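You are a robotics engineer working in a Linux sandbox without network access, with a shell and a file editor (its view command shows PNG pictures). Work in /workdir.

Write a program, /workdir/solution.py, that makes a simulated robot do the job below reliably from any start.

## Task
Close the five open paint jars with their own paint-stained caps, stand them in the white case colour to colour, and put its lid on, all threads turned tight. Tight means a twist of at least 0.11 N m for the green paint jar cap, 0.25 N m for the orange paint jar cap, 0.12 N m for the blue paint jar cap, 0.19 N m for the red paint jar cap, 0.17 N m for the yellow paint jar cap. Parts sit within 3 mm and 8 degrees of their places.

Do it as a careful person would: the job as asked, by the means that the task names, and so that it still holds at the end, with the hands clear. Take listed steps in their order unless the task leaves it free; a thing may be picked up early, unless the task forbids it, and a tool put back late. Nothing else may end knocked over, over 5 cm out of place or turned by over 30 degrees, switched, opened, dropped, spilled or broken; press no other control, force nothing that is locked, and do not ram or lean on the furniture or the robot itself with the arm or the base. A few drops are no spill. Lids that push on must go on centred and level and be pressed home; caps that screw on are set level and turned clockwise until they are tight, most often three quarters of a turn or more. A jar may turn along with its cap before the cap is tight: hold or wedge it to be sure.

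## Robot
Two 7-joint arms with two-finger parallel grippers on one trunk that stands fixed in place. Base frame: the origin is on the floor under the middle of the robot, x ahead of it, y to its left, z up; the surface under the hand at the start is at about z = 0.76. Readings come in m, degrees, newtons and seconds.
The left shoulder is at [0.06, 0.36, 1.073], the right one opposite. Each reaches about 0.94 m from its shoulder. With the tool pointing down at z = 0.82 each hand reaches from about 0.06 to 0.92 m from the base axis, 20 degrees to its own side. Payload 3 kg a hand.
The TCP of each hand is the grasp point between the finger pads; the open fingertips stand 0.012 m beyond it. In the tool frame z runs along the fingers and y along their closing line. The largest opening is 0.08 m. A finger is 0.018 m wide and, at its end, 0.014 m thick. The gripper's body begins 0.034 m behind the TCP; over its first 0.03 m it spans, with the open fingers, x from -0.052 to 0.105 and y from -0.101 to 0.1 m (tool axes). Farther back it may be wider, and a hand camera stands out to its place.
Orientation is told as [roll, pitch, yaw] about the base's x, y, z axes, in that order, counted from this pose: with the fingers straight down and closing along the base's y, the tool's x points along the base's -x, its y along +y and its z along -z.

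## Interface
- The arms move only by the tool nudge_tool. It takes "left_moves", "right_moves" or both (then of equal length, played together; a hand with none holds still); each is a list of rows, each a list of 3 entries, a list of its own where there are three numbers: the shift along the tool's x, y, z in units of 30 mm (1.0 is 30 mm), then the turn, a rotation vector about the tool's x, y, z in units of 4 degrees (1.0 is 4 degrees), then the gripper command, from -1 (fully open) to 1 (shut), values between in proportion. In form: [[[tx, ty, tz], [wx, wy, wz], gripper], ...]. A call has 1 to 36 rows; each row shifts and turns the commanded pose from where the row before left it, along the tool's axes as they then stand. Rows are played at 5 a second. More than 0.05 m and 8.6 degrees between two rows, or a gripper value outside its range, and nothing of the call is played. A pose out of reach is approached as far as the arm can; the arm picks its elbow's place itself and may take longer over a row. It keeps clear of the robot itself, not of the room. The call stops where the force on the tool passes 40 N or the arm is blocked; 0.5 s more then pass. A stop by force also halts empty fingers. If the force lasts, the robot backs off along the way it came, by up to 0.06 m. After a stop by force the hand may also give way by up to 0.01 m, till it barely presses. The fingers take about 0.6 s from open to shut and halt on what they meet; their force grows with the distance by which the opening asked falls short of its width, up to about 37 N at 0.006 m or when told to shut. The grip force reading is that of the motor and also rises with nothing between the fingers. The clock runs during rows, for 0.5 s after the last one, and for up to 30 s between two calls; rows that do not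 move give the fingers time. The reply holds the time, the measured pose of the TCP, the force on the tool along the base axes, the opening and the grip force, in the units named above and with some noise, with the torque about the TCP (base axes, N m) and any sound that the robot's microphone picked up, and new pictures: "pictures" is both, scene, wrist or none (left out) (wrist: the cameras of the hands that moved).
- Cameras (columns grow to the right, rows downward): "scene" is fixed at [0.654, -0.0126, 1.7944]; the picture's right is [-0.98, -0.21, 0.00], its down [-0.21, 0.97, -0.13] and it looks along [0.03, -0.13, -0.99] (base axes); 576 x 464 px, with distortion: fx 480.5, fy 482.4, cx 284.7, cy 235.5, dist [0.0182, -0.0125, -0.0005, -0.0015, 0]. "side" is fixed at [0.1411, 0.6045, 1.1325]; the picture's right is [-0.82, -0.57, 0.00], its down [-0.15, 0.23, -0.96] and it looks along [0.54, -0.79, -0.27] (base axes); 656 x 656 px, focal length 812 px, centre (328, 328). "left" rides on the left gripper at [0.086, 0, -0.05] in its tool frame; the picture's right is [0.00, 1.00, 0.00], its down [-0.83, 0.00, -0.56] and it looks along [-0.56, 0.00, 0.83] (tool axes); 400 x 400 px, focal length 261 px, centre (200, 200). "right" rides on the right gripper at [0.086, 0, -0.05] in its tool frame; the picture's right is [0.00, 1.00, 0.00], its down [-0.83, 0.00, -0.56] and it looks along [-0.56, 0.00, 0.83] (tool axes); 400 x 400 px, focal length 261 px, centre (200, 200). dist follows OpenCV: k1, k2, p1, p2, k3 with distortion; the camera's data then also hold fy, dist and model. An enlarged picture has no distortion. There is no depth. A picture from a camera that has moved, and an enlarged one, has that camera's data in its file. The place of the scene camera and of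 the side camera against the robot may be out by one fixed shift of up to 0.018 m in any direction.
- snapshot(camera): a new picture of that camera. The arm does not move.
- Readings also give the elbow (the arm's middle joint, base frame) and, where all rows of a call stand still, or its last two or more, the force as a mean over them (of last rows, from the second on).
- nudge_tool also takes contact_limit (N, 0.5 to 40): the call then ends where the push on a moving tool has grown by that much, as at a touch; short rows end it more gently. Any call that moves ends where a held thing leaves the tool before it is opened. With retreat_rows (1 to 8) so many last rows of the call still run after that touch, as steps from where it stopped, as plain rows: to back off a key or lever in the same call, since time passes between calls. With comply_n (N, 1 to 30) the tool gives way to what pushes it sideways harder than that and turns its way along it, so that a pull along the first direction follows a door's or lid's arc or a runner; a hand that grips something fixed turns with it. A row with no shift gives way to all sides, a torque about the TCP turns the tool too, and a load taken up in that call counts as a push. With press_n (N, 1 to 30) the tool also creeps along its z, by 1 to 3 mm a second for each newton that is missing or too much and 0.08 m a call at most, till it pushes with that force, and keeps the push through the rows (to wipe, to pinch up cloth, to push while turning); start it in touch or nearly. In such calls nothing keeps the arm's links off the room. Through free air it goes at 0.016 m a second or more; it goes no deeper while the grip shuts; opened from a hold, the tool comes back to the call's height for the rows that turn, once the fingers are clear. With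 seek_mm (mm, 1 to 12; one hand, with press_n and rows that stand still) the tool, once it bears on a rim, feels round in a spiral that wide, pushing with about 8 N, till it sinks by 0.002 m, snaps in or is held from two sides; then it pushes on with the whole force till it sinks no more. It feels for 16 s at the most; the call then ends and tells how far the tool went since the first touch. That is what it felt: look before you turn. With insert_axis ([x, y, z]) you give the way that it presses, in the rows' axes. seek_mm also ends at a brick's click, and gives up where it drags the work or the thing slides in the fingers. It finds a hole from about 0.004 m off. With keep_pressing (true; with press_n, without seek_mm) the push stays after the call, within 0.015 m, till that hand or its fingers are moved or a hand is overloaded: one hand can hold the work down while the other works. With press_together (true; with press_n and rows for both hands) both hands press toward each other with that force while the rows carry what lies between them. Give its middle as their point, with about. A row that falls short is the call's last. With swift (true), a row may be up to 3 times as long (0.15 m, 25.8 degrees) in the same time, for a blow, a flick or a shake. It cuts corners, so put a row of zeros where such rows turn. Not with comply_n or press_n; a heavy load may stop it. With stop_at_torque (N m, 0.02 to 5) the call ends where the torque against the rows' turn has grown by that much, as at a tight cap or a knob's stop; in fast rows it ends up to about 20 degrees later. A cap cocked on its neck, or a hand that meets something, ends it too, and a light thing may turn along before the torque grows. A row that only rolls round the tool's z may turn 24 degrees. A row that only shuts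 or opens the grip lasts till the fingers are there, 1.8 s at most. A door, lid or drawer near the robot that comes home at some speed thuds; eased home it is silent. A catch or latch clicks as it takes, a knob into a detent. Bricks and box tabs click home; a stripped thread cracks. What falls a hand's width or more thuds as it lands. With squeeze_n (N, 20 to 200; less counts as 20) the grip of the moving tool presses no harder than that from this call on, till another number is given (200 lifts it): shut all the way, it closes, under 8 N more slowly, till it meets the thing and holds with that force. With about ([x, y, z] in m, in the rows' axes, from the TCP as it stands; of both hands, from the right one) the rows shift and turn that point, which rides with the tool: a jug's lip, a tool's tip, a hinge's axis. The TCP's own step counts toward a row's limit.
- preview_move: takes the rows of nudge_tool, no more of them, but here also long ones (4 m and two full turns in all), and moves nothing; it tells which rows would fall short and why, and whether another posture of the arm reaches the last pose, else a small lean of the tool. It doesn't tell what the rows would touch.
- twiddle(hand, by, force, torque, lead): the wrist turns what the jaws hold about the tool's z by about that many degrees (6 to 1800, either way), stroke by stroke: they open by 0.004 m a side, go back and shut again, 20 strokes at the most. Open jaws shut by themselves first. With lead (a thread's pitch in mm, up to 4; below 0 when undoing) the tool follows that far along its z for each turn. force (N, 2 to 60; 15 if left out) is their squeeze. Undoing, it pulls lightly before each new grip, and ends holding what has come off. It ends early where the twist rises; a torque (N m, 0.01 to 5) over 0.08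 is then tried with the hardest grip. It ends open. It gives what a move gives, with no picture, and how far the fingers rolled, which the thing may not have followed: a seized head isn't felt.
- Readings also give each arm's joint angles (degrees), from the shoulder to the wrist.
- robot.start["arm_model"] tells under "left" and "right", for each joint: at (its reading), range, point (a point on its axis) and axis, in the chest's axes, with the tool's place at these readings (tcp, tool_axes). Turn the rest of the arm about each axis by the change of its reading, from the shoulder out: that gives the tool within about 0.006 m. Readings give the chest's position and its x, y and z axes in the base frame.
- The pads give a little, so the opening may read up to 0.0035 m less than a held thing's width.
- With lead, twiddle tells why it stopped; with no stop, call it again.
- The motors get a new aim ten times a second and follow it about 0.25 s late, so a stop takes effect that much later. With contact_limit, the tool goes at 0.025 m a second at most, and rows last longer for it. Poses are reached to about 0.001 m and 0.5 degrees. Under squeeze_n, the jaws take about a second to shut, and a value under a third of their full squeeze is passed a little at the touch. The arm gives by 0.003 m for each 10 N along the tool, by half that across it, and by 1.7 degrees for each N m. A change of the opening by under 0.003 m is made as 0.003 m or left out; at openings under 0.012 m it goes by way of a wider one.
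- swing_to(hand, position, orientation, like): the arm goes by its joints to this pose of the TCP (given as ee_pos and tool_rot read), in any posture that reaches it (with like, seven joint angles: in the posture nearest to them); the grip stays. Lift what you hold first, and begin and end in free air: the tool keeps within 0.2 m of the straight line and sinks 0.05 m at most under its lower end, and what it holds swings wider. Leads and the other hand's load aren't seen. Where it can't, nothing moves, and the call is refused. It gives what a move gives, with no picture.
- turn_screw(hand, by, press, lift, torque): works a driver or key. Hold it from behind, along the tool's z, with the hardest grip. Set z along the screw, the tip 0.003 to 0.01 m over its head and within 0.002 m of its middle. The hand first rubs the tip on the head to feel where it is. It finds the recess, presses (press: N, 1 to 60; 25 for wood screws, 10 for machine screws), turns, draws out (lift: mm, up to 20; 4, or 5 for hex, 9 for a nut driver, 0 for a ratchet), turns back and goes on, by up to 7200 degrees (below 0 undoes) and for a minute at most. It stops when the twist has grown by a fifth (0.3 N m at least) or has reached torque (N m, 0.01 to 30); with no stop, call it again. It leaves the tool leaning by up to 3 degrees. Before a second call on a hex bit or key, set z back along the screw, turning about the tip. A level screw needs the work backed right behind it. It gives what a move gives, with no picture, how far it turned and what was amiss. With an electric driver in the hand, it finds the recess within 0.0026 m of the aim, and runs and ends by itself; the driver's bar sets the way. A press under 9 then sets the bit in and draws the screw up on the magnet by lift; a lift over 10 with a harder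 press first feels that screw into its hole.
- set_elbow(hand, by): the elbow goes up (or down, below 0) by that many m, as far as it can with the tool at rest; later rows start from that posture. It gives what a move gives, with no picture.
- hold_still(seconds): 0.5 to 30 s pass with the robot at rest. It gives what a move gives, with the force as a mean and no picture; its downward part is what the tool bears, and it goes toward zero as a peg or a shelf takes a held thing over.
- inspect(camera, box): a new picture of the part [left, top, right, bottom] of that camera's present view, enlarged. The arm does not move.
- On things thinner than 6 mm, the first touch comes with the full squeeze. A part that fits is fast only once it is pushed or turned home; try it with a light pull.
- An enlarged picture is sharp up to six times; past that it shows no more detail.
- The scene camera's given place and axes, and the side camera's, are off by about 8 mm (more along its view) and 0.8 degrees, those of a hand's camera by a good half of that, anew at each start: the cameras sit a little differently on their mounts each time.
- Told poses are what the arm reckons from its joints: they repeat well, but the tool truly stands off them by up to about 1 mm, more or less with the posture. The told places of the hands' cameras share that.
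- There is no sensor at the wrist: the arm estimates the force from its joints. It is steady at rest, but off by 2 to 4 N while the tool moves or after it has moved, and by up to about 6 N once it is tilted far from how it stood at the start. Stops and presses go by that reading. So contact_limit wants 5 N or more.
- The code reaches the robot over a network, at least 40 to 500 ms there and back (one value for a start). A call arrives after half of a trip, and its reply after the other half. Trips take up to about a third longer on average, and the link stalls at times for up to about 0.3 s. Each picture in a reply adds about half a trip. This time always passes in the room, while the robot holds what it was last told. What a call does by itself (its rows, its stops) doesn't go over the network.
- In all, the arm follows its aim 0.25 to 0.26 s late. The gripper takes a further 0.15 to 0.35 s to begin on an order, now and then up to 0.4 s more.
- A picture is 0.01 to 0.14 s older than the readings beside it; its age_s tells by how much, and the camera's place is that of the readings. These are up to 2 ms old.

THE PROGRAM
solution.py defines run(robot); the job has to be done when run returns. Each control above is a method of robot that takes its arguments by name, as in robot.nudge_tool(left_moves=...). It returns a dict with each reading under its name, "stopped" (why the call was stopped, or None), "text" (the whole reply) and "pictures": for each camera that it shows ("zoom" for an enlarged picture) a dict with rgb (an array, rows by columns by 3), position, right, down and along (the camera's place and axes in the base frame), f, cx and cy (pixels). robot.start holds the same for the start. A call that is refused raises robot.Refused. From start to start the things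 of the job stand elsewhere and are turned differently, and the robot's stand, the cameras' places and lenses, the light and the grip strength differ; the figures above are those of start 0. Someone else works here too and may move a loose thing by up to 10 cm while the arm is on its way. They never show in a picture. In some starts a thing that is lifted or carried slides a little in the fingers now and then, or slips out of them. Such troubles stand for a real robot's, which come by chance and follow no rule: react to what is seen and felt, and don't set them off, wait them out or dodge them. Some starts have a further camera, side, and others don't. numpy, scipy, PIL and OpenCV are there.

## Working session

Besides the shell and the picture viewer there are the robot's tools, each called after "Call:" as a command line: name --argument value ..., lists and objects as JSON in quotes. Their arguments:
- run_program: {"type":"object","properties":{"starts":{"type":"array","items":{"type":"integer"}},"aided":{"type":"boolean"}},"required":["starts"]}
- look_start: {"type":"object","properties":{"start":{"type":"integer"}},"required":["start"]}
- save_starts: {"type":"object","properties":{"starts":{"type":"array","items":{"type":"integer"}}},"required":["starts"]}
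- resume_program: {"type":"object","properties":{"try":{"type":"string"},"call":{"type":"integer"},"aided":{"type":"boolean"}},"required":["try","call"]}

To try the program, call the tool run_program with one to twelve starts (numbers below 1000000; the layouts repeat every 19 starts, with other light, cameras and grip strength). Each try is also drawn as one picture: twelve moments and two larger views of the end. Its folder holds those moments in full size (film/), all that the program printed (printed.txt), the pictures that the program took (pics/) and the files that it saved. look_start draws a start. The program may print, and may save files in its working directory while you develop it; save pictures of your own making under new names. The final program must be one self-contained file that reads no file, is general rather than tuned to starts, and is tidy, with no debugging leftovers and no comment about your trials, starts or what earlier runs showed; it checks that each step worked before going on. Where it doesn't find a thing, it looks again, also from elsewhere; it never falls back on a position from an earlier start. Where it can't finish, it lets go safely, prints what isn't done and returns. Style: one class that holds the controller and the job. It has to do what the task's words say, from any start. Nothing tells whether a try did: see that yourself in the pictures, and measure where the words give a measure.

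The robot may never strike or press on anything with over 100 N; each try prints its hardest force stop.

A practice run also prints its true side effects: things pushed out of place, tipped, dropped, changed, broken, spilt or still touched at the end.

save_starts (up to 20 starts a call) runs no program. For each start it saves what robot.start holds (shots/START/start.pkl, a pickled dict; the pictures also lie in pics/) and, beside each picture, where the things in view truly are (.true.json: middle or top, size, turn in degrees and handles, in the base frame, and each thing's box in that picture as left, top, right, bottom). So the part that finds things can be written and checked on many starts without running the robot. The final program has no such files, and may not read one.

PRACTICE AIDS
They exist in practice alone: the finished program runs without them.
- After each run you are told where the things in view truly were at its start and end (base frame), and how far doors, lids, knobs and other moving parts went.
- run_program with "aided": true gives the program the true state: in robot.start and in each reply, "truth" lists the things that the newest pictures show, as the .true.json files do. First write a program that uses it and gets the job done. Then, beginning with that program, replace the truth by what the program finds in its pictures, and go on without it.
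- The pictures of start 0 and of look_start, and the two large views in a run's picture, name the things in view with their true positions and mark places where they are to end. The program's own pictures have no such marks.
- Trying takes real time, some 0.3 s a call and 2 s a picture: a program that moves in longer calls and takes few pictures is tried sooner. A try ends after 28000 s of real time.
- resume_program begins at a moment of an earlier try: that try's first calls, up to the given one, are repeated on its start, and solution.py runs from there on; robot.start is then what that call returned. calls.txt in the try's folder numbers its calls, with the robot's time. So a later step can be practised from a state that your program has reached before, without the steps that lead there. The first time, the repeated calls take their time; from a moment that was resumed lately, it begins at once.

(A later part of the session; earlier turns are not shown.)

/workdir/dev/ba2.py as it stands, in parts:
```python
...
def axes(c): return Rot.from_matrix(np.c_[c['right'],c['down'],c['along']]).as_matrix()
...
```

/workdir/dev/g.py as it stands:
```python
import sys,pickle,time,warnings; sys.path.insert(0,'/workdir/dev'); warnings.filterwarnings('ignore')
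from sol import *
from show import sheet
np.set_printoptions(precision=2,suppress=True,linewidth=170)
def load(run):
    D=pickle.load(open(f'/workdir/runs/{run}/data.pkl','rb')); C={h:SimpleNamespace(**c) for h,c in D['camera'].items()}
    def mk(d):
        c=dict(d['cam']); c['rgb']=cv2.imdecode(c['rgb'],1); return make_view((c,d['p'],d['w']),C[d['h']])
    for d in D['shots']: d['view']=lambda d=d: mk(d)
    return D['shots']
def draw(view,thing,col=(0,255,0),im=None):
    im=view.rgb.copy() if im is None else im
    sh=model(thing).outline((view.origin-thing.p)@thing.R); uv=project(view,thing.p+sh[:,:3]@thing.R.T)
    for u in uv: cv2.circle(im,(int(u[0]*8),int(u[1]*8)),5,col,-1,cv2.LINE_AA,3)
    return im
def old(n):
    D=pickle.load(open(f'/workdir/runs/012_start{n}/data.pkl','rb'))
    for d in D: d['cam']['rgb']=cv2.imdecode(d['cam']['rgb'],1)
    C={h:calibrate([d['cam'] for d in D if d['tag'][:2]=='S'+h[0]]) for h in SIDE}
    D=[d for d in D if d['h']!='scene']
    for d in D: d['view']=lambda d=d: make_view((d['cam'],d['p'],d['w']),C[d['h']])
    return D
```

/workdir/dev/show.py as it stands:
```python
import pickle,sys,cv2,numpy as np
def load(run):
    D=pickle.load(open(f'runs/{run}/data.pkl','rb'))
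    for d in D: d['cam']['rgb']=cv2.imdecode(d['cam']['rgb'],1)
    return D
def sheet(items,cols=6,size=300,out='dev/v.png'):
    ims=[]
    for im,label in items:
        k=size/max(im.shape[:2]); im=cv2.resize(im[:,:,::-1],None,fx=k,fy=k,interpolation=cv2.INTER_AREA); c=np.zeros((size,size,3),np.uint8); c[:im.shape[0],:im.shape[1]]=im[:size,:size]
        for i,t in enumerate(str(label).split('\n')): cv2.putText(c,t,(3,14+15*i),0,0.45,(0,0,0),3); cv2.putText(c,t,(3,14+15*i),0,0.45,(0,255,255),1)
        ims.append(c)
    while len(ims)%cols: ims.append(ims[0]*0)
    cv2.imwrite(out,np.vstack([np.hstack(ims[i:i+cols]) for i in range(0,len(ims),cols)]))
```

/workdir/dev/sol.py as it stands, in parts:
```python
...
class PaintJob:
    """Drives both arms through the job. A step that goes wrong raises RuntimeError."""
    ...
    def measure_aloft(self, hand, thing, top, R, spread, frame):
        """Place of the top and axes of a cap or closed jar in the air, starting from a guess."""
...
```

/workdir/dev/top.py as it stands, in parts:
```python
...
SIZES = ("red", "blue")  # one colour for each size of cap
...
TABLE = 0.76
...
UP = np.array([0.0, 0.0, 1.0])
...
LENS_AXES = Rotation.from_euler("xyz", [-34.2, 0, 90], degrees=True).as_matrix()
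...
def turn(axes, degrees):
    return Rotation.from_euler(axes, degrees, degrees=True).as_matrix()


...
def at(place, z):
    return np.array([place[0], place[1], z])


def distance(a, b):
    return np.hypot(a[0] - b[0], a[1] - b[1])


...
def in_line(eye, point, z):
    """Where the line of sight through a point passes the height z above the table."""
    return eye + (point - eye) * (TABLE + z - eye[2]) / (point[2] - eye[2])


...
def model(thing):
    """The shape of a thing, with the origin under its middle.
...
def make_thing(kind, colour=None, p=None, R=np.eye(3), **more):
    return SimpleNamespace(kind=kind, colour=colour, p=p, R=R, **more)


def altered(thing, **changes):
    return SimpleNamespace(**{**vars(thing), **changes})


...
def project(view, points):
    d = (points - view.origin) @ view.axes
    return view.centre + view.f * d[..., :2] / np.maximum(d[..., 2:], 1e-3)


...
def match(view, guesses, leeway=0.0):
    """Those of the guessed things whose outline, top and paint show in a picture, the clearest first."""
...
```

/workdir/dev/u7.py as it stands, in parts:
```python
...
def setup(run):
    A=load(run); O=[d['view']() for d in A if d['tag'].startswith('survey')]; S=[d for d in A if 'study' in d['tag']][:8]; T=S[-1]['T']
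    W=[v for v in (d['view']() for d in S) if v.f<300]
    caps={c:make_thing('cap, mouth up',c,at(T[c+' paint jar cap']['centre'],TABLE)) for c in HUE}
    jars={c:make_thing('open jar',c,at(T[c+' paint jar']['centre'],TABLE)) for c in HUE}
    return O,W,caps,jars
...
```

```bash
cd /workdir; sed -n 120,150p dev/a1.py | cut -c1-260; for n in 4 9; do head -12 runs/012_start$n/printed.txt | cut -c1-200; done; ls runs/012_start9; grep -h "plan\|feel take<turn" runs/020_start42/log.txt runs/020_start47/log.txt | cut -c1-110
```

```text
        s.o=s.P('clay saucer')-[0.701,-0.355,0.767]; s.st=np.array([s.P('red paint jar')[0]-0.22,-0.03])
    def obst(s,P):
        P=P-s.o; q=(P[:,:2]-[0.797,-0.325])@turn('z',-10)[:2,:2]; a=np.stack([-q[:,0],q[:,1],P[:,2]-0.825],1)
        box=np.where((a>0).any(1),np.linalg.norm(np.maximum(a,0),axis=1),a.max(1)).min()
        t=np.linspace(0,0.15,20); C=np.array([0.724,-0.359,0.7916])-np.outer(t,[0.99,0.12,0.06]); r=np.interp(t,[0,0.022,0.04,0.06],[0.002,0.009,0.015,0.018])
        return min(box,(np.linalg.norm(P[:,None]-C,axis=2)-r).min(),cyl(P,np.array([0.68,-0.33]),0.012,0.037),cyl(P,np.array([0.701,-0.355]),0.048,0.014),cyl(P,np.array([0.863,-0.30]),0.02,0.025))
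    def tcp(s,c,yaw,tilt):
        R=down(yaw,tilt); t=np.radians(tilt); p=at(c,TABLE+0.003+0.012*np.cos(t)+0.009*abs(np.sin(t))); p[:2]-=R[:2,2]/np.cos(t)*(p[2]-0.768); return p,R
    def plan(s,todo):
        C={k:s.P(k+' paint jar cap') for k in todo}; rad={k:0.0165 if k=='blue' else 0.015 for k in todo}; res={k:[] for k in todo}
        for k in todo:
            F=fingers(2*rad[k]+0.006)
            for yaw in range(-90,201,10):
                for tilt in range(0,46,5):
                    p,R=s.tcp(C[k],yaw,tilt); w=p-0.207*R[:,2]-[0.06,-0.36,1.073]; ww=w-R[:,2]*(w@R[:,2]); w=w-0.088*ww/np.linalg.norm(ww)
                    if np.linalg.norm(w)>0.712: continue
                    PF=F@R.T+p; PB=BODY@R.T+p
                    res[k].append((yaw,tilt,min(s.obst(np.r_[PF,PB]),PB[:,2].min()-0.768,0.012-abs(tilt-20)*2e-5),{j:cyl(PF,C[j],rad[j],0.012) for j in todo if j!=k}))
        best=[]
        for order in itertools.permutations(todo):
            sc=[max((min([r[2]]+[2*r[3][j] for j in order[i+1:]]),r[0],r[1]) for r in res[k]) for i,k in enumerate(order)]
            best.append((sorted(a[0] for a in sc),order[0],sc[0]))
        return max(best)[1:]
    def flip(s,k,yaw,tilt):
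        cap=k+' paint jar cap'; d=0.033 if k=='blue' else 0.03
        s.jaws('right',d+0.007)
        for i in range(3):
            c=s.P(cap); p,R=s.tcp(c,yaw,tilt); s.travel('right',p+0.04*UP,yaw,tilt,0.91 if i==0 else 0.82); s.look('right','cap_up',c,0.035)
            if np.linalg.norm(s.P(cap)-c)<0.003: break
            print('  MOVED',cap,c,s.P(cap)); raise RuntimeError('moved')
        s.move('right',p+0.012*UP,R); st=s.move('right',p,R,step=0.004,contact_limit=6); print('    down',(s.pose('right')[0]-p).round(4),bool(st))
view 1 130 20 [ 0.881 -0.317  0.936]
view 2 180 20 [ 0.881 -0.317  0.936]
  travel off survey right 0.0332 -35 (np.float64(86.89711954796852), np.float64(11.20041569589008)) [2.6, 71.3, 16.6, 25.5, -26.8, 86.3, -76.2]
view 4 -35 0 [ 0.831 -0.283  0.925]
yellow 0.012 140 20 27.5
    down [-0.0003 -0.0006 -0.001 ] False
    up_gripped yellow paint jar cap t 37.3 [-1.1  0.8 11.3] tilt 179 w 0.0289 
    up_station yellow paint jar cap t 46.7 [-1.4  0.1 10.7] tilt 90 w 0.0289 
    left_cap yellow paint jar cap t 67.9 [0.6 0.5 9.5] tilt 1 w 0.0286 
    set [ 0.4441 -0.0297  0.7756]
    cap set [-0.001  0.001  0.   ]
    down_gripped yellow paint jar cap t 85.6 [1.  1.2 7.5] tilt 0 w 0.0286 
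view 1 130 20 [ 0.882 -0.365  0.936]
view 2 180 20 [ 0.882 -0.365  0.936]
  travel off survey right 0.0334 -35 (np.float64(86.6795503749198), np.float64(11.800017468542999)) [1.1, 69.3, 8.5, 28.7, -19.8, 84.3, -80.1]
view 4 -35 0 [ 0.833 -0.331  0.925]
yellow 0.012 150 20 37.3
    down [-0.0006  0.0001  0.0005] False
    up_gripped yellow paint jar cap t 49.1 [-0.5 -0.3 12.6] tilt 180 w 0.0292 
  travel off yellow right 0.0024 90 (np.float64(90.20309873927447), np.float64(20.100253473126354)) [10.7, 6.6, 20.1, 132.2, -24.3, 54.5, -42.8]
    up_station yellow paint jar cap t 60.0 [-0.   0.7 14.4] tilt 90 w 0.0284 
    left_cap yellow paint jar cap t 84.7 [-1.   0.2  9.3] tilt 0 w 0.0284 
    set [ 0.4455 -0.0304  0.7757]
    cap set [0.001 0.004 0.   ]
calls.txt
data.pkl
film
film.png
pics
printed.txt
solution.py
  81.2 plan ('yellow', 130, 5) cpu 2 [('red', 'up', [0.858, -0.352]), ('orange', 'up', [0.884, -0.302]), ('yel
  93.4   feel take<turn_over<close_j right short 1.3 [ 0.8582 -0.2849  0.7764] False
 213.1 plan ('red', 100, 35) cpu 1 [('red', 'up', [0.858, -0.352]), ('orange', 'up', [0.884, -0.302]), ('green
 223.6   feel take<turn_over<close_j right short 10.0 [ 0.8589 -0.3486  0.7875] True
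 270.8 plan ('red', 100, 35) cpu 1 [('red', 'up', [0.859, -0.352]), ('orange', 'up', [0.884, -0.302]), ('green
 282.5   feel take<turn_over<close_j right short 9.9 [ 0.8582 -0.3488  0.7873] True
 320.4 plan ('red', 100, 35) cpu 1 [('red', 'up', [0.86, -0.351]), ('orange', 'up', [0.884, -0.302]), ('green'
 330.3   feel take<turn_over<close_j right short 9.8 [ 0.8595 -0.3489  0.7873] True
 407.7 plan ('red', 100, 35) cpu 1 [('red', 'up', [0.859, -0.352]), ('orange', 'up', [0.884, -0.302]), ('green
 421.3   feel take<turn_over<close_j right short 10.0 [ 0.8586 -0.3495  0.7875] True
 463.4 plan ('orange', 130, 30) cpu 0 [('red', 'up', [0.859, -0.351]), ('orange', 'up', [0.884, -0.302]), ('gr
 474.7   feel take<turn_over<close_j right short 0.5 [ 0.8819 -0.3009  0.7772] False
 594.8 plan ('blue', 140, 40) cpu 0 [('red', 'up', [0.859, -0.351]), ('green', 'up', [0.888, -0.333]), ('blue'
 604.4   feel take<turn_over<close_j right short 1.3 [ 0.9136 -0.3107  0.7787] False
 728.2 plan ('green', 120, 30) cpu 0 [('red', 'up', [0.859, -0.351]), ('green', 'up', [0.888, -0.333])]
 835.0 plan ('green', 40, 15) cpu 2 [('red', 'up', [0.858, -0.352]), ('green', 'up', [0.401, 0.022])]
 847.6   feel take<turn_over<close_j right short 0.6 [0.4014 0.0226 0.7766] False
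  61.8 plan ('red', 140, 20) cpu 2 [('red', 'up', [0.859, -0.402]), ('yellow', 'up', [0.858, -0.335]), ('orang
  71.6   feel take<turn_over<close_j right short 10.9 [ 0.8569 -0.4007  0.7877] True
 107.7 plan ('red', 140, 20) cpu 1 [('red', 'up', [0.859, -0.401]), ('yellow', 'up', [0.858, -0.335]), ('orang
 117.5   feel take<turn_over<close_j right short 10.8 [ 0.8577 -0.4013  0.7876] True
 151.7 plan ('red', 140, 20) cpu 1 [('red', 'up', [0.859, -0.401]), ('yellow', 'up', [0.858, -0.335]), ('orang
 161.9   feel take<turn_over<close_j right short 10.9 [ 0.8574 -0.4009  0.7878] True
 213.3 plan ('red', 140, 20) cpu 1 [('red', 'up', [0.858, -0.402]), ('yellow', 'up', [0.858, -0.335]), ('orang
 224.1   feel take<turn_over<close_j right short 10.9 [ 0.857  -0.4006  0.7877] True
 283.1 plan ('orange', 120, 25) cpu 1 [('red', 'up', [0.859, -0.402]), ('yellow', 'up', [0.858, -0.335]), ('or
 293.7   feel take<turn_over<close_j right short 6.1 [ 0.8847 -0.351   0.7831] True
 324.3 plan ('orange', 120, 25) cpu 1 [('red', 'up', [0.859, -0.402]), ('yellow', 'up', [0.858, -0.335]), ('or
 334.9   feel take<turn_over<close_j right short 5.9 [ 0.8839 -0.35    0.783 ] True
 364.7 plan ('orange', 120, 25) cpu 1 [('red', 'up', [0.859, -0.402]), ('yellow', 'up', [0.858, -0.335]), ('or
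 374.5   feel take<turn_over<close_j right short 6.0 [ 0.8826 -0.3522  0.7831] True
 406.4 plan ('orange', 120, 25) cpu 1 [('red', 'up', [0.859, -0.402]), ('yellow', 'up', [0.858, -0.335]), ('or
 417.1   feel take<turn_over<close_j right short 5.9 [ 0.8849 -0.3504  0.7829] True
 445.5 plan ('yellow', 100, 15) cpu 0 [('red', 'up', [0.859, -0.402]), ('yellow', 'up', [0.858, -0.335]), ('or
 455.3   feel take<turn_over<close_j right short 7.1 [ 0.8585 -0.3341  0.7835] True
 479.2 plan ('yellow', 110, 40) cpu 0 [('red', 'up', [0.859, -0.402]), ('yellow', 'up', [0.859, -0.335]), ('or
 487.9   feel take<turn_over<close_j right short 0.9 [ 0.8578 -0.3317  0.777 ] False
 598.2 plan ('green', 120, 30) cpu 0 [('red', 'up', [0.859, -0.402]), ('orange', 'up', [0.884, -0.353]), ('blu
 607.7   feel take<turn_over<close_j right short 10.7 [ 0.8874 -0.3815  0.7881] True
 634.5 plan ('green', 120, 30) cpu 0 [('red', 'up', [0.859, -0.402]), ('orange', 'up', [0.884, -0.353]), ('blu
 644.0   feel take<turn_over<close_j right short 10.4 [ 0.8879 -0.382   0.7878] True
 670.4 plan ('green', 120, 30) cpu 0 [('red', 'up', [0.859, -0.402]), ('orange', 'up', [0.884, -0.353]), ('blu
 680.0   feel take<turn_over<close_j right short 10.5 [ 0.8873 -0.3819  0.7879] True
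 706.4 plan ('green', 120, 30) cpu 0 [('red', 'up', [0.859, -0.402]), ('orange', 'up', [0.884, -0.353]), ('blu
 715.2   feel take<turn_over<close_j right short 10.6 [ 0.8879 -0.3802  0.7879] True
 741.6 plan ('blue', 140, 40) cpu 0 [('red', 'up', [0.859, -0.402]), ('orange', 'up', [0.884, -0.353]), ('blue
 751.2   feel take<turn_over<close_j right short 1.1 [ 0.9252 -0.3485  0.7764] True
```

```bash
cd /workdir/dev; cat > u9.py <<'E'
from u7 import *
O,W,caps,jars=setup('020_start47'); it=[]
o=np.array([0.1,-0.1+0.0,0])+[0,0.0,0]
c=np.array([0.797,-0.325,0])+[0.1,-0.1,0]; R=turn('z',-10)
for v in W:
    im=cv2.resize((255*(v.rgb/255.)**0.55).astype(np.uint8),None,fx=2,fy=2)
    for z,col in((0.76,(255,0,0)),(0.825,(0,255,0)),(0.86,(0,128,255))):
        P=np.array([at(c+R@[0.12,0,0],z),at(c,z),at(c+R@[0,-0.12,0],z)]); uv=(project(v,P)*2+.5).astype(np.int32); cv2.polylines(im,[uv],False,col,1,cv2.LINE_AA)
    it.append((im,str(v.origin.round(2))))
sheet(it,2,760,'v.png')
E
python u9.py
```

```text
(no output)
```

View /workdir/dev/v.png

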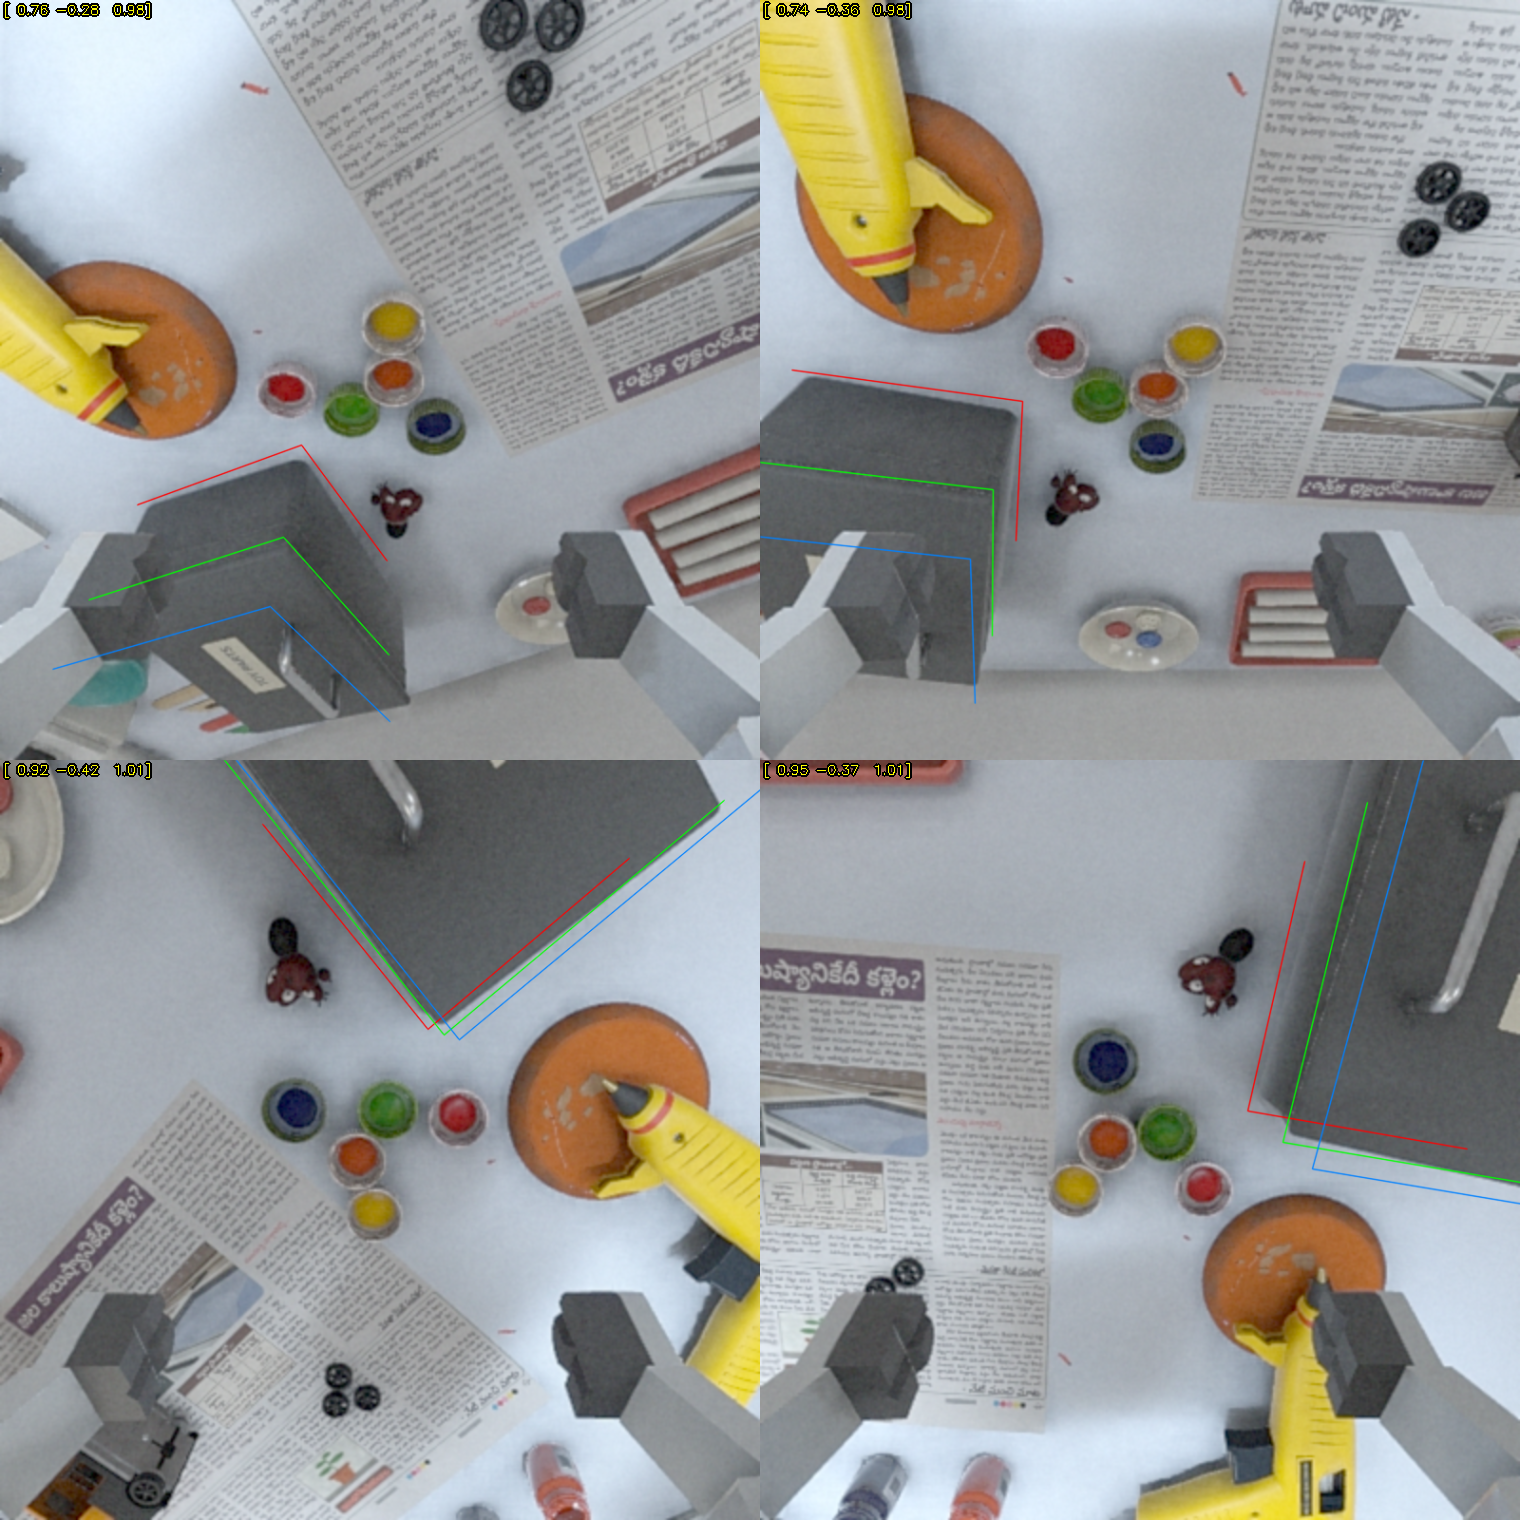

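```bash
cd /workdir; for n in 4 9 5 6; do grep -E "^(red|green|blue|yellow|orange) " runs/012_start$n/printed.txt | cut -c1-40 | tr '\n' '|'; echo; done; grep -h -B3 -A3 "MISHAP.*green cap" runs/020_start42/log.txt runs/020_start41/log.txt | cut -c1-170;  grep -h -B5 -A1 "MISHAP.*\(case\|red cap did\|no way\)" runs/020_start50/log.txt | cut -c1-170; grep -h -B8  "MISHAP.*\(no way\)" runs/020_start41/log.txt | cut -c1-150
```

```text
yellow 0.012 140 20 27.5|red 0.004 180 5 178.4|orange 0.0114 130 40 308.1|green 0.0075 180 40 444.6|blue 0.0119 150 25 638.1|
yellow 0.012 150 20 37.3|red 0.0044 180 5 194.1|orange 0.0092 130 40 343.3|green 0.0107 170 25 492.9|blue 0.0118 150 30 639.6|
yellow 0.012 150 20 28.2|green 0.0066 70 5 150.4|red 0.0089 80 30 327.5|orange 0.012 170 20 447.9|blue 0.0119 140 25 582.2|
yellow 0.012 140 20 39.9|orange 0.0114 130 40 184.7|green 0.0045 180 35 319.4|red 0.0088 80 35 449.6|blue 0.012 140 20 578.1|
 728.2   grips green 50 fixed -8.8 all -17.8
 728.2 plan ('green', 120, 30) cpu 0 [('red', 'up', [0.859, -0.351]), ('green', 'up', [0.888, -0.333])]
 728.2 TURN_OVER call 432 green cap, mouth up [ 0.8882 -0.3326] 120 30
 733.1 MISHAP 435 the green cap, mouth up is not where it was ['<lambda>', 'close_jar', 'w', 'turn_over', 'take', 'hover', 'measure', 'measure']
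 733.1 CLEAR_HANDS call 435
 738.0 CLEAR_HANDS call 436
 738.0 SEARCH call 436 green open jar [0.666  0.0496] ['open jar', 'closed jar']
--
1228.8 SCREW_ON call 751 green open jar [0.5642 0.1495] green cap [0.41  0.015] 150
1233.5   measure green cap [0.4077 0.0159] [-2.3  0.9  0. ]
1237.4   feel take<screw_on<close_ja right short 4.7 [0.4081 0.0157 0.7782] True
1237.4 MISHAP 756 the fingers met something beside the green cap ['<lambda>', 'close_jar', 'w', 'screw_on', 'take']
1237.4 CLEAR_HANDS call 756
1242.5 CLEAR_HANDS call 758
1242.5 SEARCH call 758 green open jar [0.5642 0.1495] ['open jar', 'closed jar']
 316.1   clasp right 0.03 0.0283 30.6
 319.3   measure red open jar [ 0.5655 -0.0355] [1.  0.6 0. ]
 319.3   fit measure_aloft moved [ 2.  -0.4 -1. ] turn [1.2 1.5 0. ] sup 0.81
 323.5   feel lower<screw_on<close_j right short 14.3 [ 0.5639 -0.0358  0.8117] True
 326.1   feel lower<screw_on<close_j right short 14.3 [ 0.5645 -0.0366  0.8117] True
 327.1 MISHAP 203 the red cap did not go onto its jar ['<lambda>', 'close_jar', 'w', 'screw_on']
 327.1 CLEAR_HANDS call 203
--
1220.5   feel lower<stow<stow_jars<_ right short 6.6 [ 0.4307 -0.1685  0.8039] True
1223.1   fit stow moved [0.6 0.1 0. ] turn [0. 0. 0.] sup 0.52
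1223.1 PUT_LID_ON call 683
1233.3   fit measure_box moved [ 0.1 -0.2  0. ] turn [0.  0.  0.1] sup 0.53
1239.9   fit measure_box moved [ 0. -1.  0.] turn [ 0.   0.  -0.3] sup 0.25
1239.9 MISHAP 692 the case is not where it was ['w', 'put_lid_on', 'measure_box']
1239.9 CLEAR_HANDS call 692
 863.3   clasp right 0.03 0.0293 18.1
 868.5 REFUSED swing_to try_swing<swing<turn_over<close_jar<close_jars<_run_code<_run_module_a it found no way there; nothing moved
 868.5 REFUSED swing_to try_swing<swing<turn_over<close_jar<close_jars<_run_code<_run_module_a it found no way there; nothing moved
 868.5 REFUSED swing_to try_swing<swing<turn_over<close_jar<close_jars<_run_code<_run_module_a it found no way there; nothing moved
 868.5 REFUSED swing_to try_swing<swing<turn_over<close_jar<close_jars<_run_code<_run_module_a it found no way there; nothing moved
 868.5 REFUSED swing_to try_swing<swing<turn_over<close_jar<close_jars<_run_code<_run_module_a it found no way there; nothing moved
 868.5 REFUSED swing_to try_swing<swing<turn_over<close_jar<close_jars<_run_code<_run_module_a it found no way there; nothing moved
 868.5 REFUSED swing_to try_swing<swing<turn_over<close_jar<close_jars<_run_code<_run_module_a it found no way there; nothing moved
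 868.5 MISHAP 530 the right arm finds no way to its next posture ['<lambda>', 'close_jar', 'w', 'turn_over', 'swing']
```

```bash
cd /workdir/dev; cat > u10.py <<'E'
from g import *
res={}; it=[]
for run in sys.argv[1:]:
  for i,d in enumerate(load(run)):
    if d['tag'].startswith('scan') and d['cam']['f']>1000:
        v=d['view'](); top=in_line(v.origin,v.origin+v.axes@np.r_[(199.5-v.centre)/v.f,1],0.025); T=d['T']
        n=min((n for n in T if 'jar' in n),key=lambda n:distance(in_line(v.origin,top,0.012 if 'cap' in n else 0.038),T[n]['centre']))
        if distance(in_line(v.origin,top,0.012 if 'cap' in n else 0.038),T[n]['centre'])>0.008: n='none'
        r={}
        for th in [make_thing("open jar")] + [make_thing(k, s) for k in ("cap, mouth up", "cap", "closed jar") for s in SIZES]:
            m=match(v,[altered(th,p=at(in_line(v.origin,top,model(th).height),TABLE))],0.3); r[th.kind]=max([r.get(th.kind,0)]+[x.support for x in m])
        ang=np.degrees(np.arctan2(distance(v.origin,top),v.origin[2]-top[2])); r=np.array(list(r.values()))
        cls='none' if n=='none' else 'jar' if 'cap' not in n else 'cap' if r[2]>0 else 'up'
        res.setdefault(cls,[]).append((*r,ang))
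        if cls=='none' and r.max()>0.45 or cls=='jar' and r[0]<max(.56,r[1]+0.02) or cls=='up' and r[1]<max(.56,r[0]+0.02): it.append((v.rgb,f'{n} {ang:.0f}\n{r.round(2)}'))
for k,r in res.items():
    r=np.array(r); print(k,len(r)); print(np.percentile(r,[0,10,50,90,100],axis=0).T[:4]); 
    if k in('jar','up'): print('  jar-up',np.percentile(r[:,0]-r[:,1],[0,10,50,90,100]))
print(len(it)); sheet(it[:24],8,230,'v.png')
E
python u10.py 020_start{47,41,42,50,39}; sed -n '/^ 728.2 plan/,/^ 847/p' ../runs/020_start42/log.txt | cut -c1-160 | grep -v "grips\|CLEAR\|fit study"
```

```text
jar 92
[[0.5  0.58 0.63 0.67 0.7 ]
 [0.45 0.53 0.58 0.67 0.71]
 [0.   0.   0.   0.   0.  ]
 [0.   0.   0.   0.   0.  ]]
  jar-up [-0.06 -0.04  0.02  0.12  0.17]
up 46
[[0.25 0.35 0.41 0.48 0.54]
 [0.48 0.63 0.74 0.8  0.82]
 [0.   0.   0.   0.   0.  ]
 [0.   0.   0.   0.   0.  ]]
  jar-up [-0.41 -0.37 -0.32 -0.25 -0.16]
none 25
[[0.   0.   0.   0.   0.38]
 [0.   0.   0.   0.36 0.45]
 [0.   0.   0.   0.32 0.33]
 [0.   0.   0.24 0.32 0.34]]
cap 12
[[0.   0.   0.   0.   0.  ]
 [0.   0.   0.   0.   0.  ]
 [0.6  0.7  0.72 0.77 0.79]
 [0.34 0.47 0.5  0.52 0.54]]
51
 728.2 plan ('green', 120, 30) cpu 0 [('red', 'up', [0.859, -0.351]), ('green', 'up', [0.888, -0.333])]
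 728.2 TURN_OVER call 432 green cap, mouth up [ 0.8882 -0.3326] 120 30
 733.1 MISHAP 435 the green cap, mouth up is not where it was ['<lambda>', 'close_jar', 'w', 'turn_over', 'take', 'hover', 'measure', 'measure']
 738.0 SEARCH call 436 green open jar [0.666  0.0496] ['open jar', 'closed jar']
 743.9   scan right [0.666  0.0496] zooms 1 [('open jar', [0.666, 0.05], 0.7, 106)]
 751.7 SEARCH call 446 green cap, mouth up [ 0.8882 -0.3326] ['cap, mouth up', 'cap']
 754.9   scan right [ 0.8882 -0.3326] zooms 0 []
 760.6   scan right [ 0.8882 -0.3326] zooms 0 []
 766.0   scan right [ 0.75 -0.39] zooms 3 []
 773.5   scan right [ 0.75 -0.11] zooms 0 []
 781.3   scan right [ 0.47 -0.39] zooms 0 []
 786.3   scan right [ 0.47 -0.11] zooms 1 [('cap, mou', [0.402, 0.022], 0.74, 106)]
 793.9 STUDY call 483
 835.0 plan ('green', 40, 15) cpu 2 [('red', 'up', [0.858, -0.352]), ('green', 'up', [0.401, 0.022])]
 835.0 TURN_OVER call 510 green cap, mouth up [0.4014 0.0217] 40 15
 844.0   measure green cap, mouth up [0.4012 0.0218] [-0.2  0.1  0. ]
 847.6   feel take<turn_over<close_j right short 0.6 [0.4014 0.0226 0.7766] False
```

View /workdir/dev/v.png

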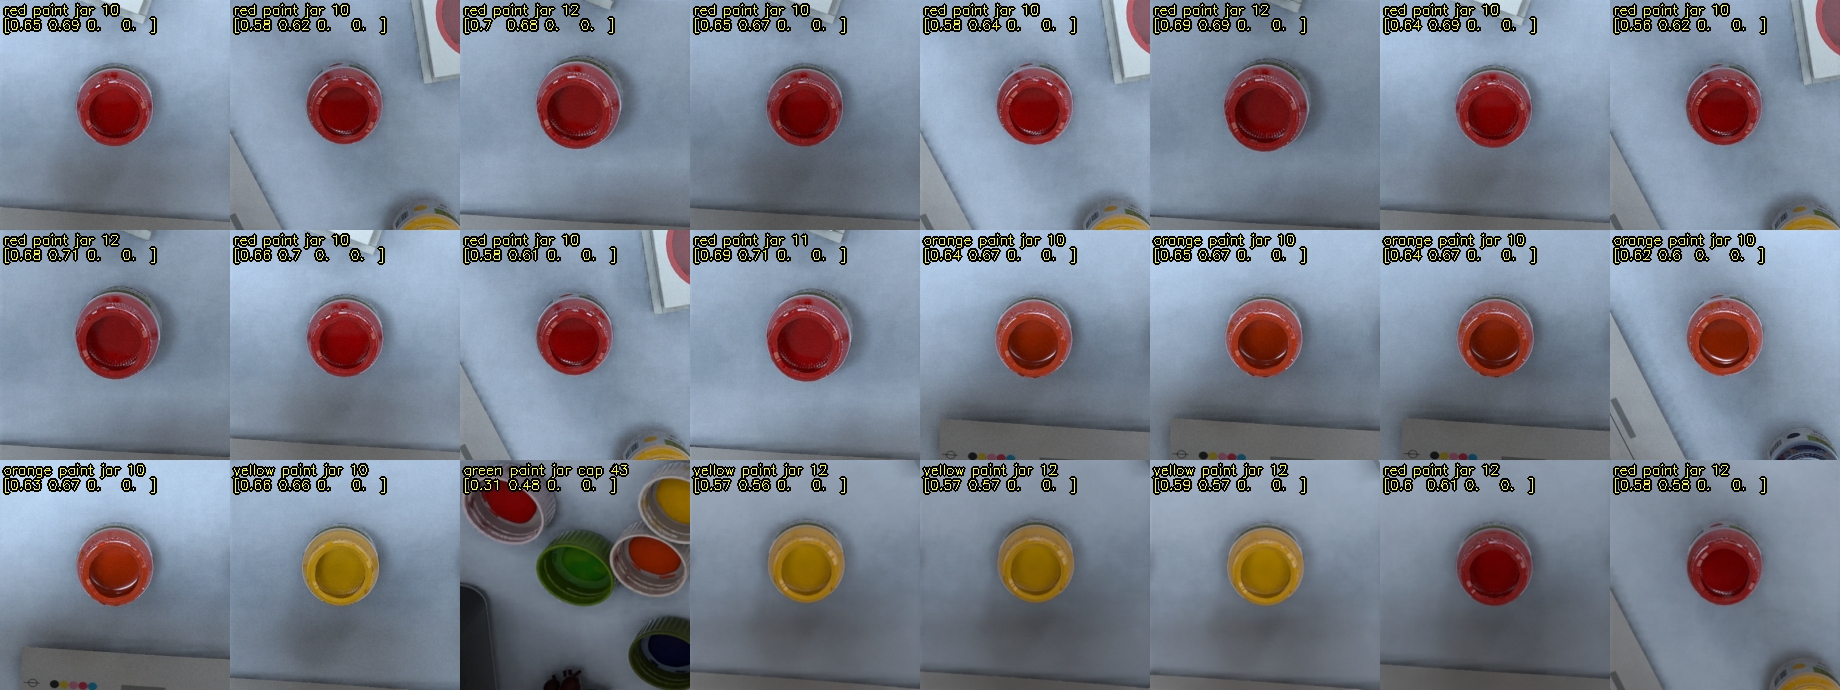

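```bash
cd /workdir/dev; cat > u11.py <<'E'
from g import *
D=load('020_start42'); last=None; it=[]
for i,d in enumerate(D):
    c=d['T'].get('green paint jar cap',{}).get('centre')
    if c!=last: print(i,d['t'],d['tag'][:30],c,d['T'].get('green paint jar cap',{}).get('tilt')); last=c
    if 590<d['t']<735: it.append((d['view']().rgb,f"{i} {d['t']} {d['tag'][:20]}"))
D=load('020_start50')
for i,d in enumerate(D):
    if d['t']>1220 and 'box' in d['tag'] and len(it)<12: it.append((d['view']().rgb,f"{i} {d['t']} {d['tag'][:20]}"))
sheet(it,4,400,'v.png')
E
python u11.py | head -20;  sed -n '/^ 594.8 plan/,/^ 728/p' ../runs/020_start42/log.txt | cut -c1-130 | head -14
```

```text
0 4.4 survey<survey<_run_code<_run_m [0.888, -0.333, 0.766] 180
48 236.2 scan<scan<search<refind<close_ [0.889, -0.332, 0.766] 180
69 293.9 scan<scan<search<refind<close_ [0.89, -0.332, 0.766] 180
85 340.7 scan<scan<search<refind<close_ [0.891, -0.332, 0.766] 180
124 432.3 scan<scan<search<refind<close_ [0.892, -0.332, 0.766] 180
151 627.3 measure_aloft<turn_over<close_ [0.371, -0.029, 0.915] 89
152 659.1 measure<measure<hover<take<scr [0.401, 0.022, 0.766] 180
207 863.5 measure_aloft<turn_over<close_ [0.399, -0.03, 0.915] 91
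208 895.7 measure<measure<hover<take<scr [0.399, -0.03, 0.766] 0
209 905.3 measure<measure<hover<screw_on [0.667, 0.051, 0.838] 0
211 922.6 measure_aloft<check_load<tight [0.401, -0.032, 0.908] 0
212 974.5 read_wells<stow_jars<_run_code [0.667, 0.046, 0.795] 0
218 1012.1 measure<measure<hover<stow<sto [0.556, -0.118, 0.861] 0
220 1021.3 stow<stow_jars<_run_code<_run_ [0.555, -0.12, 0.799] 0
224 1041.3 stow<stow_jars<_run_code<_run_ [0.556, -0.12, 0.799] 0
 594.8 plan ('blue', 140, 40) cpu 0 [('red', 'up', [0.859, -0.351]), ('green', 'up', [0.888, -0.333]), ('blue', 'up', [0.914, -0.3
 594.8 TURN_OVER call 367 blue cap, mouth up [ 0.9142 -0.3138] 140 40
 600.9   measure blue cap, mouth up [ 0.9156 -0.3128] [1.4 1.  0. ]
 604.4   feel take<turn_over<close_j right short 1.3 [ 0.9136 -0.3107  0.7787] False
 610.2   clasp right 0.033 0.0354 16.7
 627.3   fit measure_aloft moved [ 2.2  0.2 -2.4] turn [ 0.4  0.  -0.7] sup 0.75
 630.5   feel turn_over<close_jar<cl left short 1.3 [ 0.4032 -0.021   0.913 ] False
 632.6   clasp left 0.033 0.0312 17.1
 647.0   feel lower<set_down<turn_ov left short 7.3 [ 0.4004 -0.03    0.7743] True
 654.6 SCREW_ON call 395 blue open jar [ 0.6658 -0.1545] blue cap [ 0.4  -0.03] 150
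 659.1   measure blue cap [ 0.3986 -0.03  ] [-1.4  0.   0. ]
 662.7   feel take<screw_on<close_ja right short 0.9 [ 0.3983 -0.0301  0.7727] False
 664.0   clasp right 0.033 0.0309 44.4
 668.1   measure blue open jar [ 0.665  -0.1545] [-0.8  0.1  0. ]
```

View /workdir/dev/v.png

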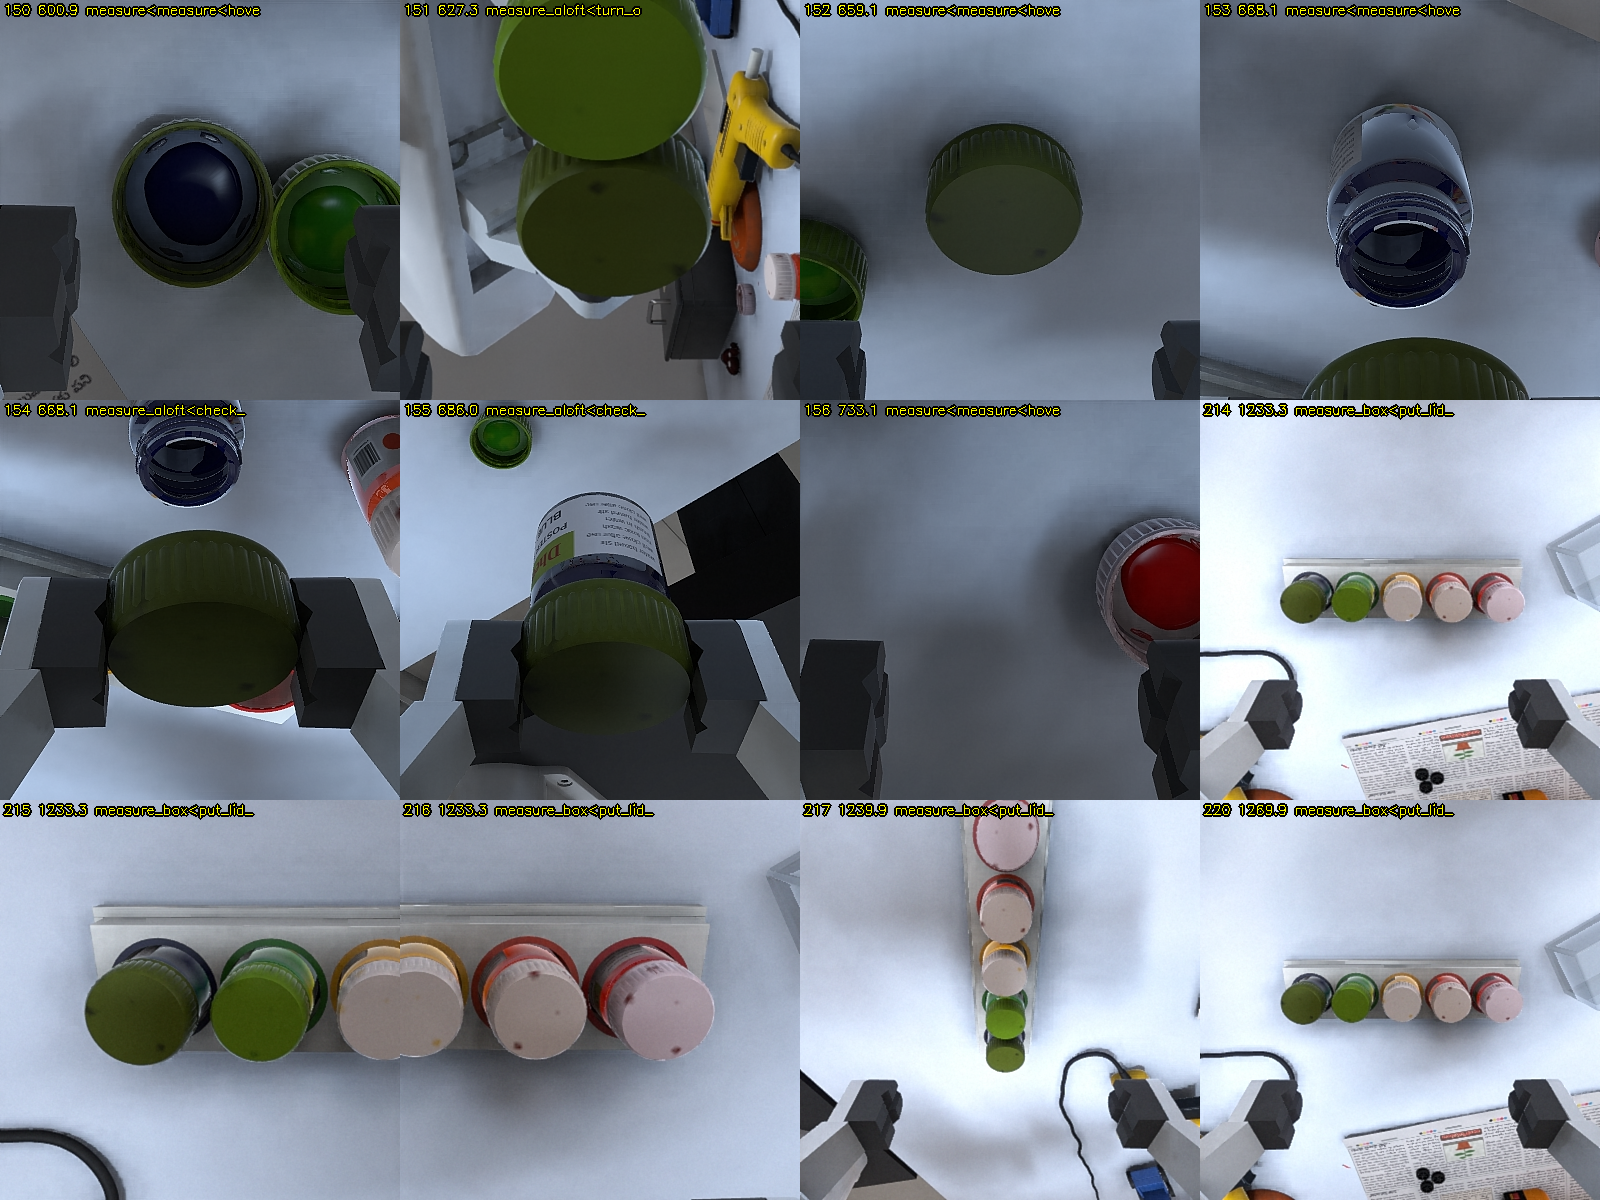

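```bash
cd /workdir/dev; cat > u12.py <<'E'
from g import *
import re
rows=[]
for run in sys.argv[1:]:
    D=load(run); log=open(f'/workdir/runs/{run}/log.txt').read().split('\n'); r=[]
    for i,d in enumerate(D):
        if d['tag'].startswith('measure_aloft<check_load<screw'):
            k=max(j for j,l in enumerate(log) if 'SCREW_ON' in l and float(l.split()[0])<d['t']); c=log[k].split()[4]
            zt=[float(re.findall(r'[-\d.]+',l.split('[')[1])[2]) for l in log[k:k+8] if 'feel take' in l][0]
            v=d['view'](); p=d['p']; cap=np.array(d['T'][c+' paint jar cap']['centre']); jar=np.array(d['T'][c+' paint jar']['centre'])
            Rt=Rotation.from_matrix(np.c_[d['cam']['right'],d['cam']['down'],d['cam']['along']]).as_matrix()@LENS_AXES.T
            jm=match(D[i-1]['view'](),[make_thing('open jar',c,at(jar,TABLE))],0.3)[0].p
            j=PaintJob.__new__(PaintJob); j.look=lambda *a:v
            try: top,_=j.measure_aloft('right',make_thing('cap',c),p-0.001*UP,np.eye(3),[0.003,0.001,0.003,1.5,7,0],Rt)
            except RuntimeError: continue
            z=p[2]-(zt-TABLE)+0.012; b=in_line(v.origin,top,z-TABLE)
            f=lambda off:(((jm-off)+(cap-p)-jar)@Rt)[:2]*1000
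            r.append([*f(top-p),*f(b-p),*f(0*p),(top[2]-z)*1000,((jm-jar)@Rt)[0]*1000,((cap-p)@Rt)[0]*1000])
    r=np.array(r); rows.append(r); print(run,len(r),'mean',r.mean(0),'sd',r.std(0))
r=np.vstack(rows); print('free xy | ray xy | none xy | dz, jar err, true offset\nrms',np.sqrt((r**2).mean(0)),'max',np.abs(r).max(0))
E
python u12.py 020_start{47,41,42,50,39}
```

```text
020_start47 2 mean [137.38 263.28 137.73 263.3  138.13 263.3    0.23   0.37 137.76] sd [79.13 60.92 78.59 60.95 79.29 60.88  0.34  0.12 79.17]
020_start41 13 mean [-1.58  0.17 -0.04  0.17  0.43  0.13  0.83 -0.41  0.84] sd [0.8  0.37 0.46 0.37 0.67 0.36 0.37 0.31 0.62]
020_start42 4 mean [-53.38 -50.65 -52.72 -50.71 -52.28 -50.65   0.38   0.22 -52.49] sd [91.84 87.96 92.2  87.92 92.27 87.91  0.21  0.25 92.08]
020_start50 6 mean [-0.7   0.09  0.65  0.07  0.4   0.04  0.81  0.55 -0.15] sd [0.75 0.39 0.36 0.38 0.63 0.31 0.61 0.32 0.49]
020_start39 5 mean [-0.06  0.04  0.9   0.09  0.97 -0.15  0.59  0.57  0.4 ] sd [0.44 0.52 0.48 0.54 0.31 0.55 0.54 0.38 0.64]
free xy | ray xy | none xy | dz, jar err, true offset
rms [56.41 79.01 56.4  79.01 56.49 79.    0.84  0.55 56.41] max [216.51 324.2  216.32 324.24 217.42 324.18   1.45   1.2  216.93]
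```

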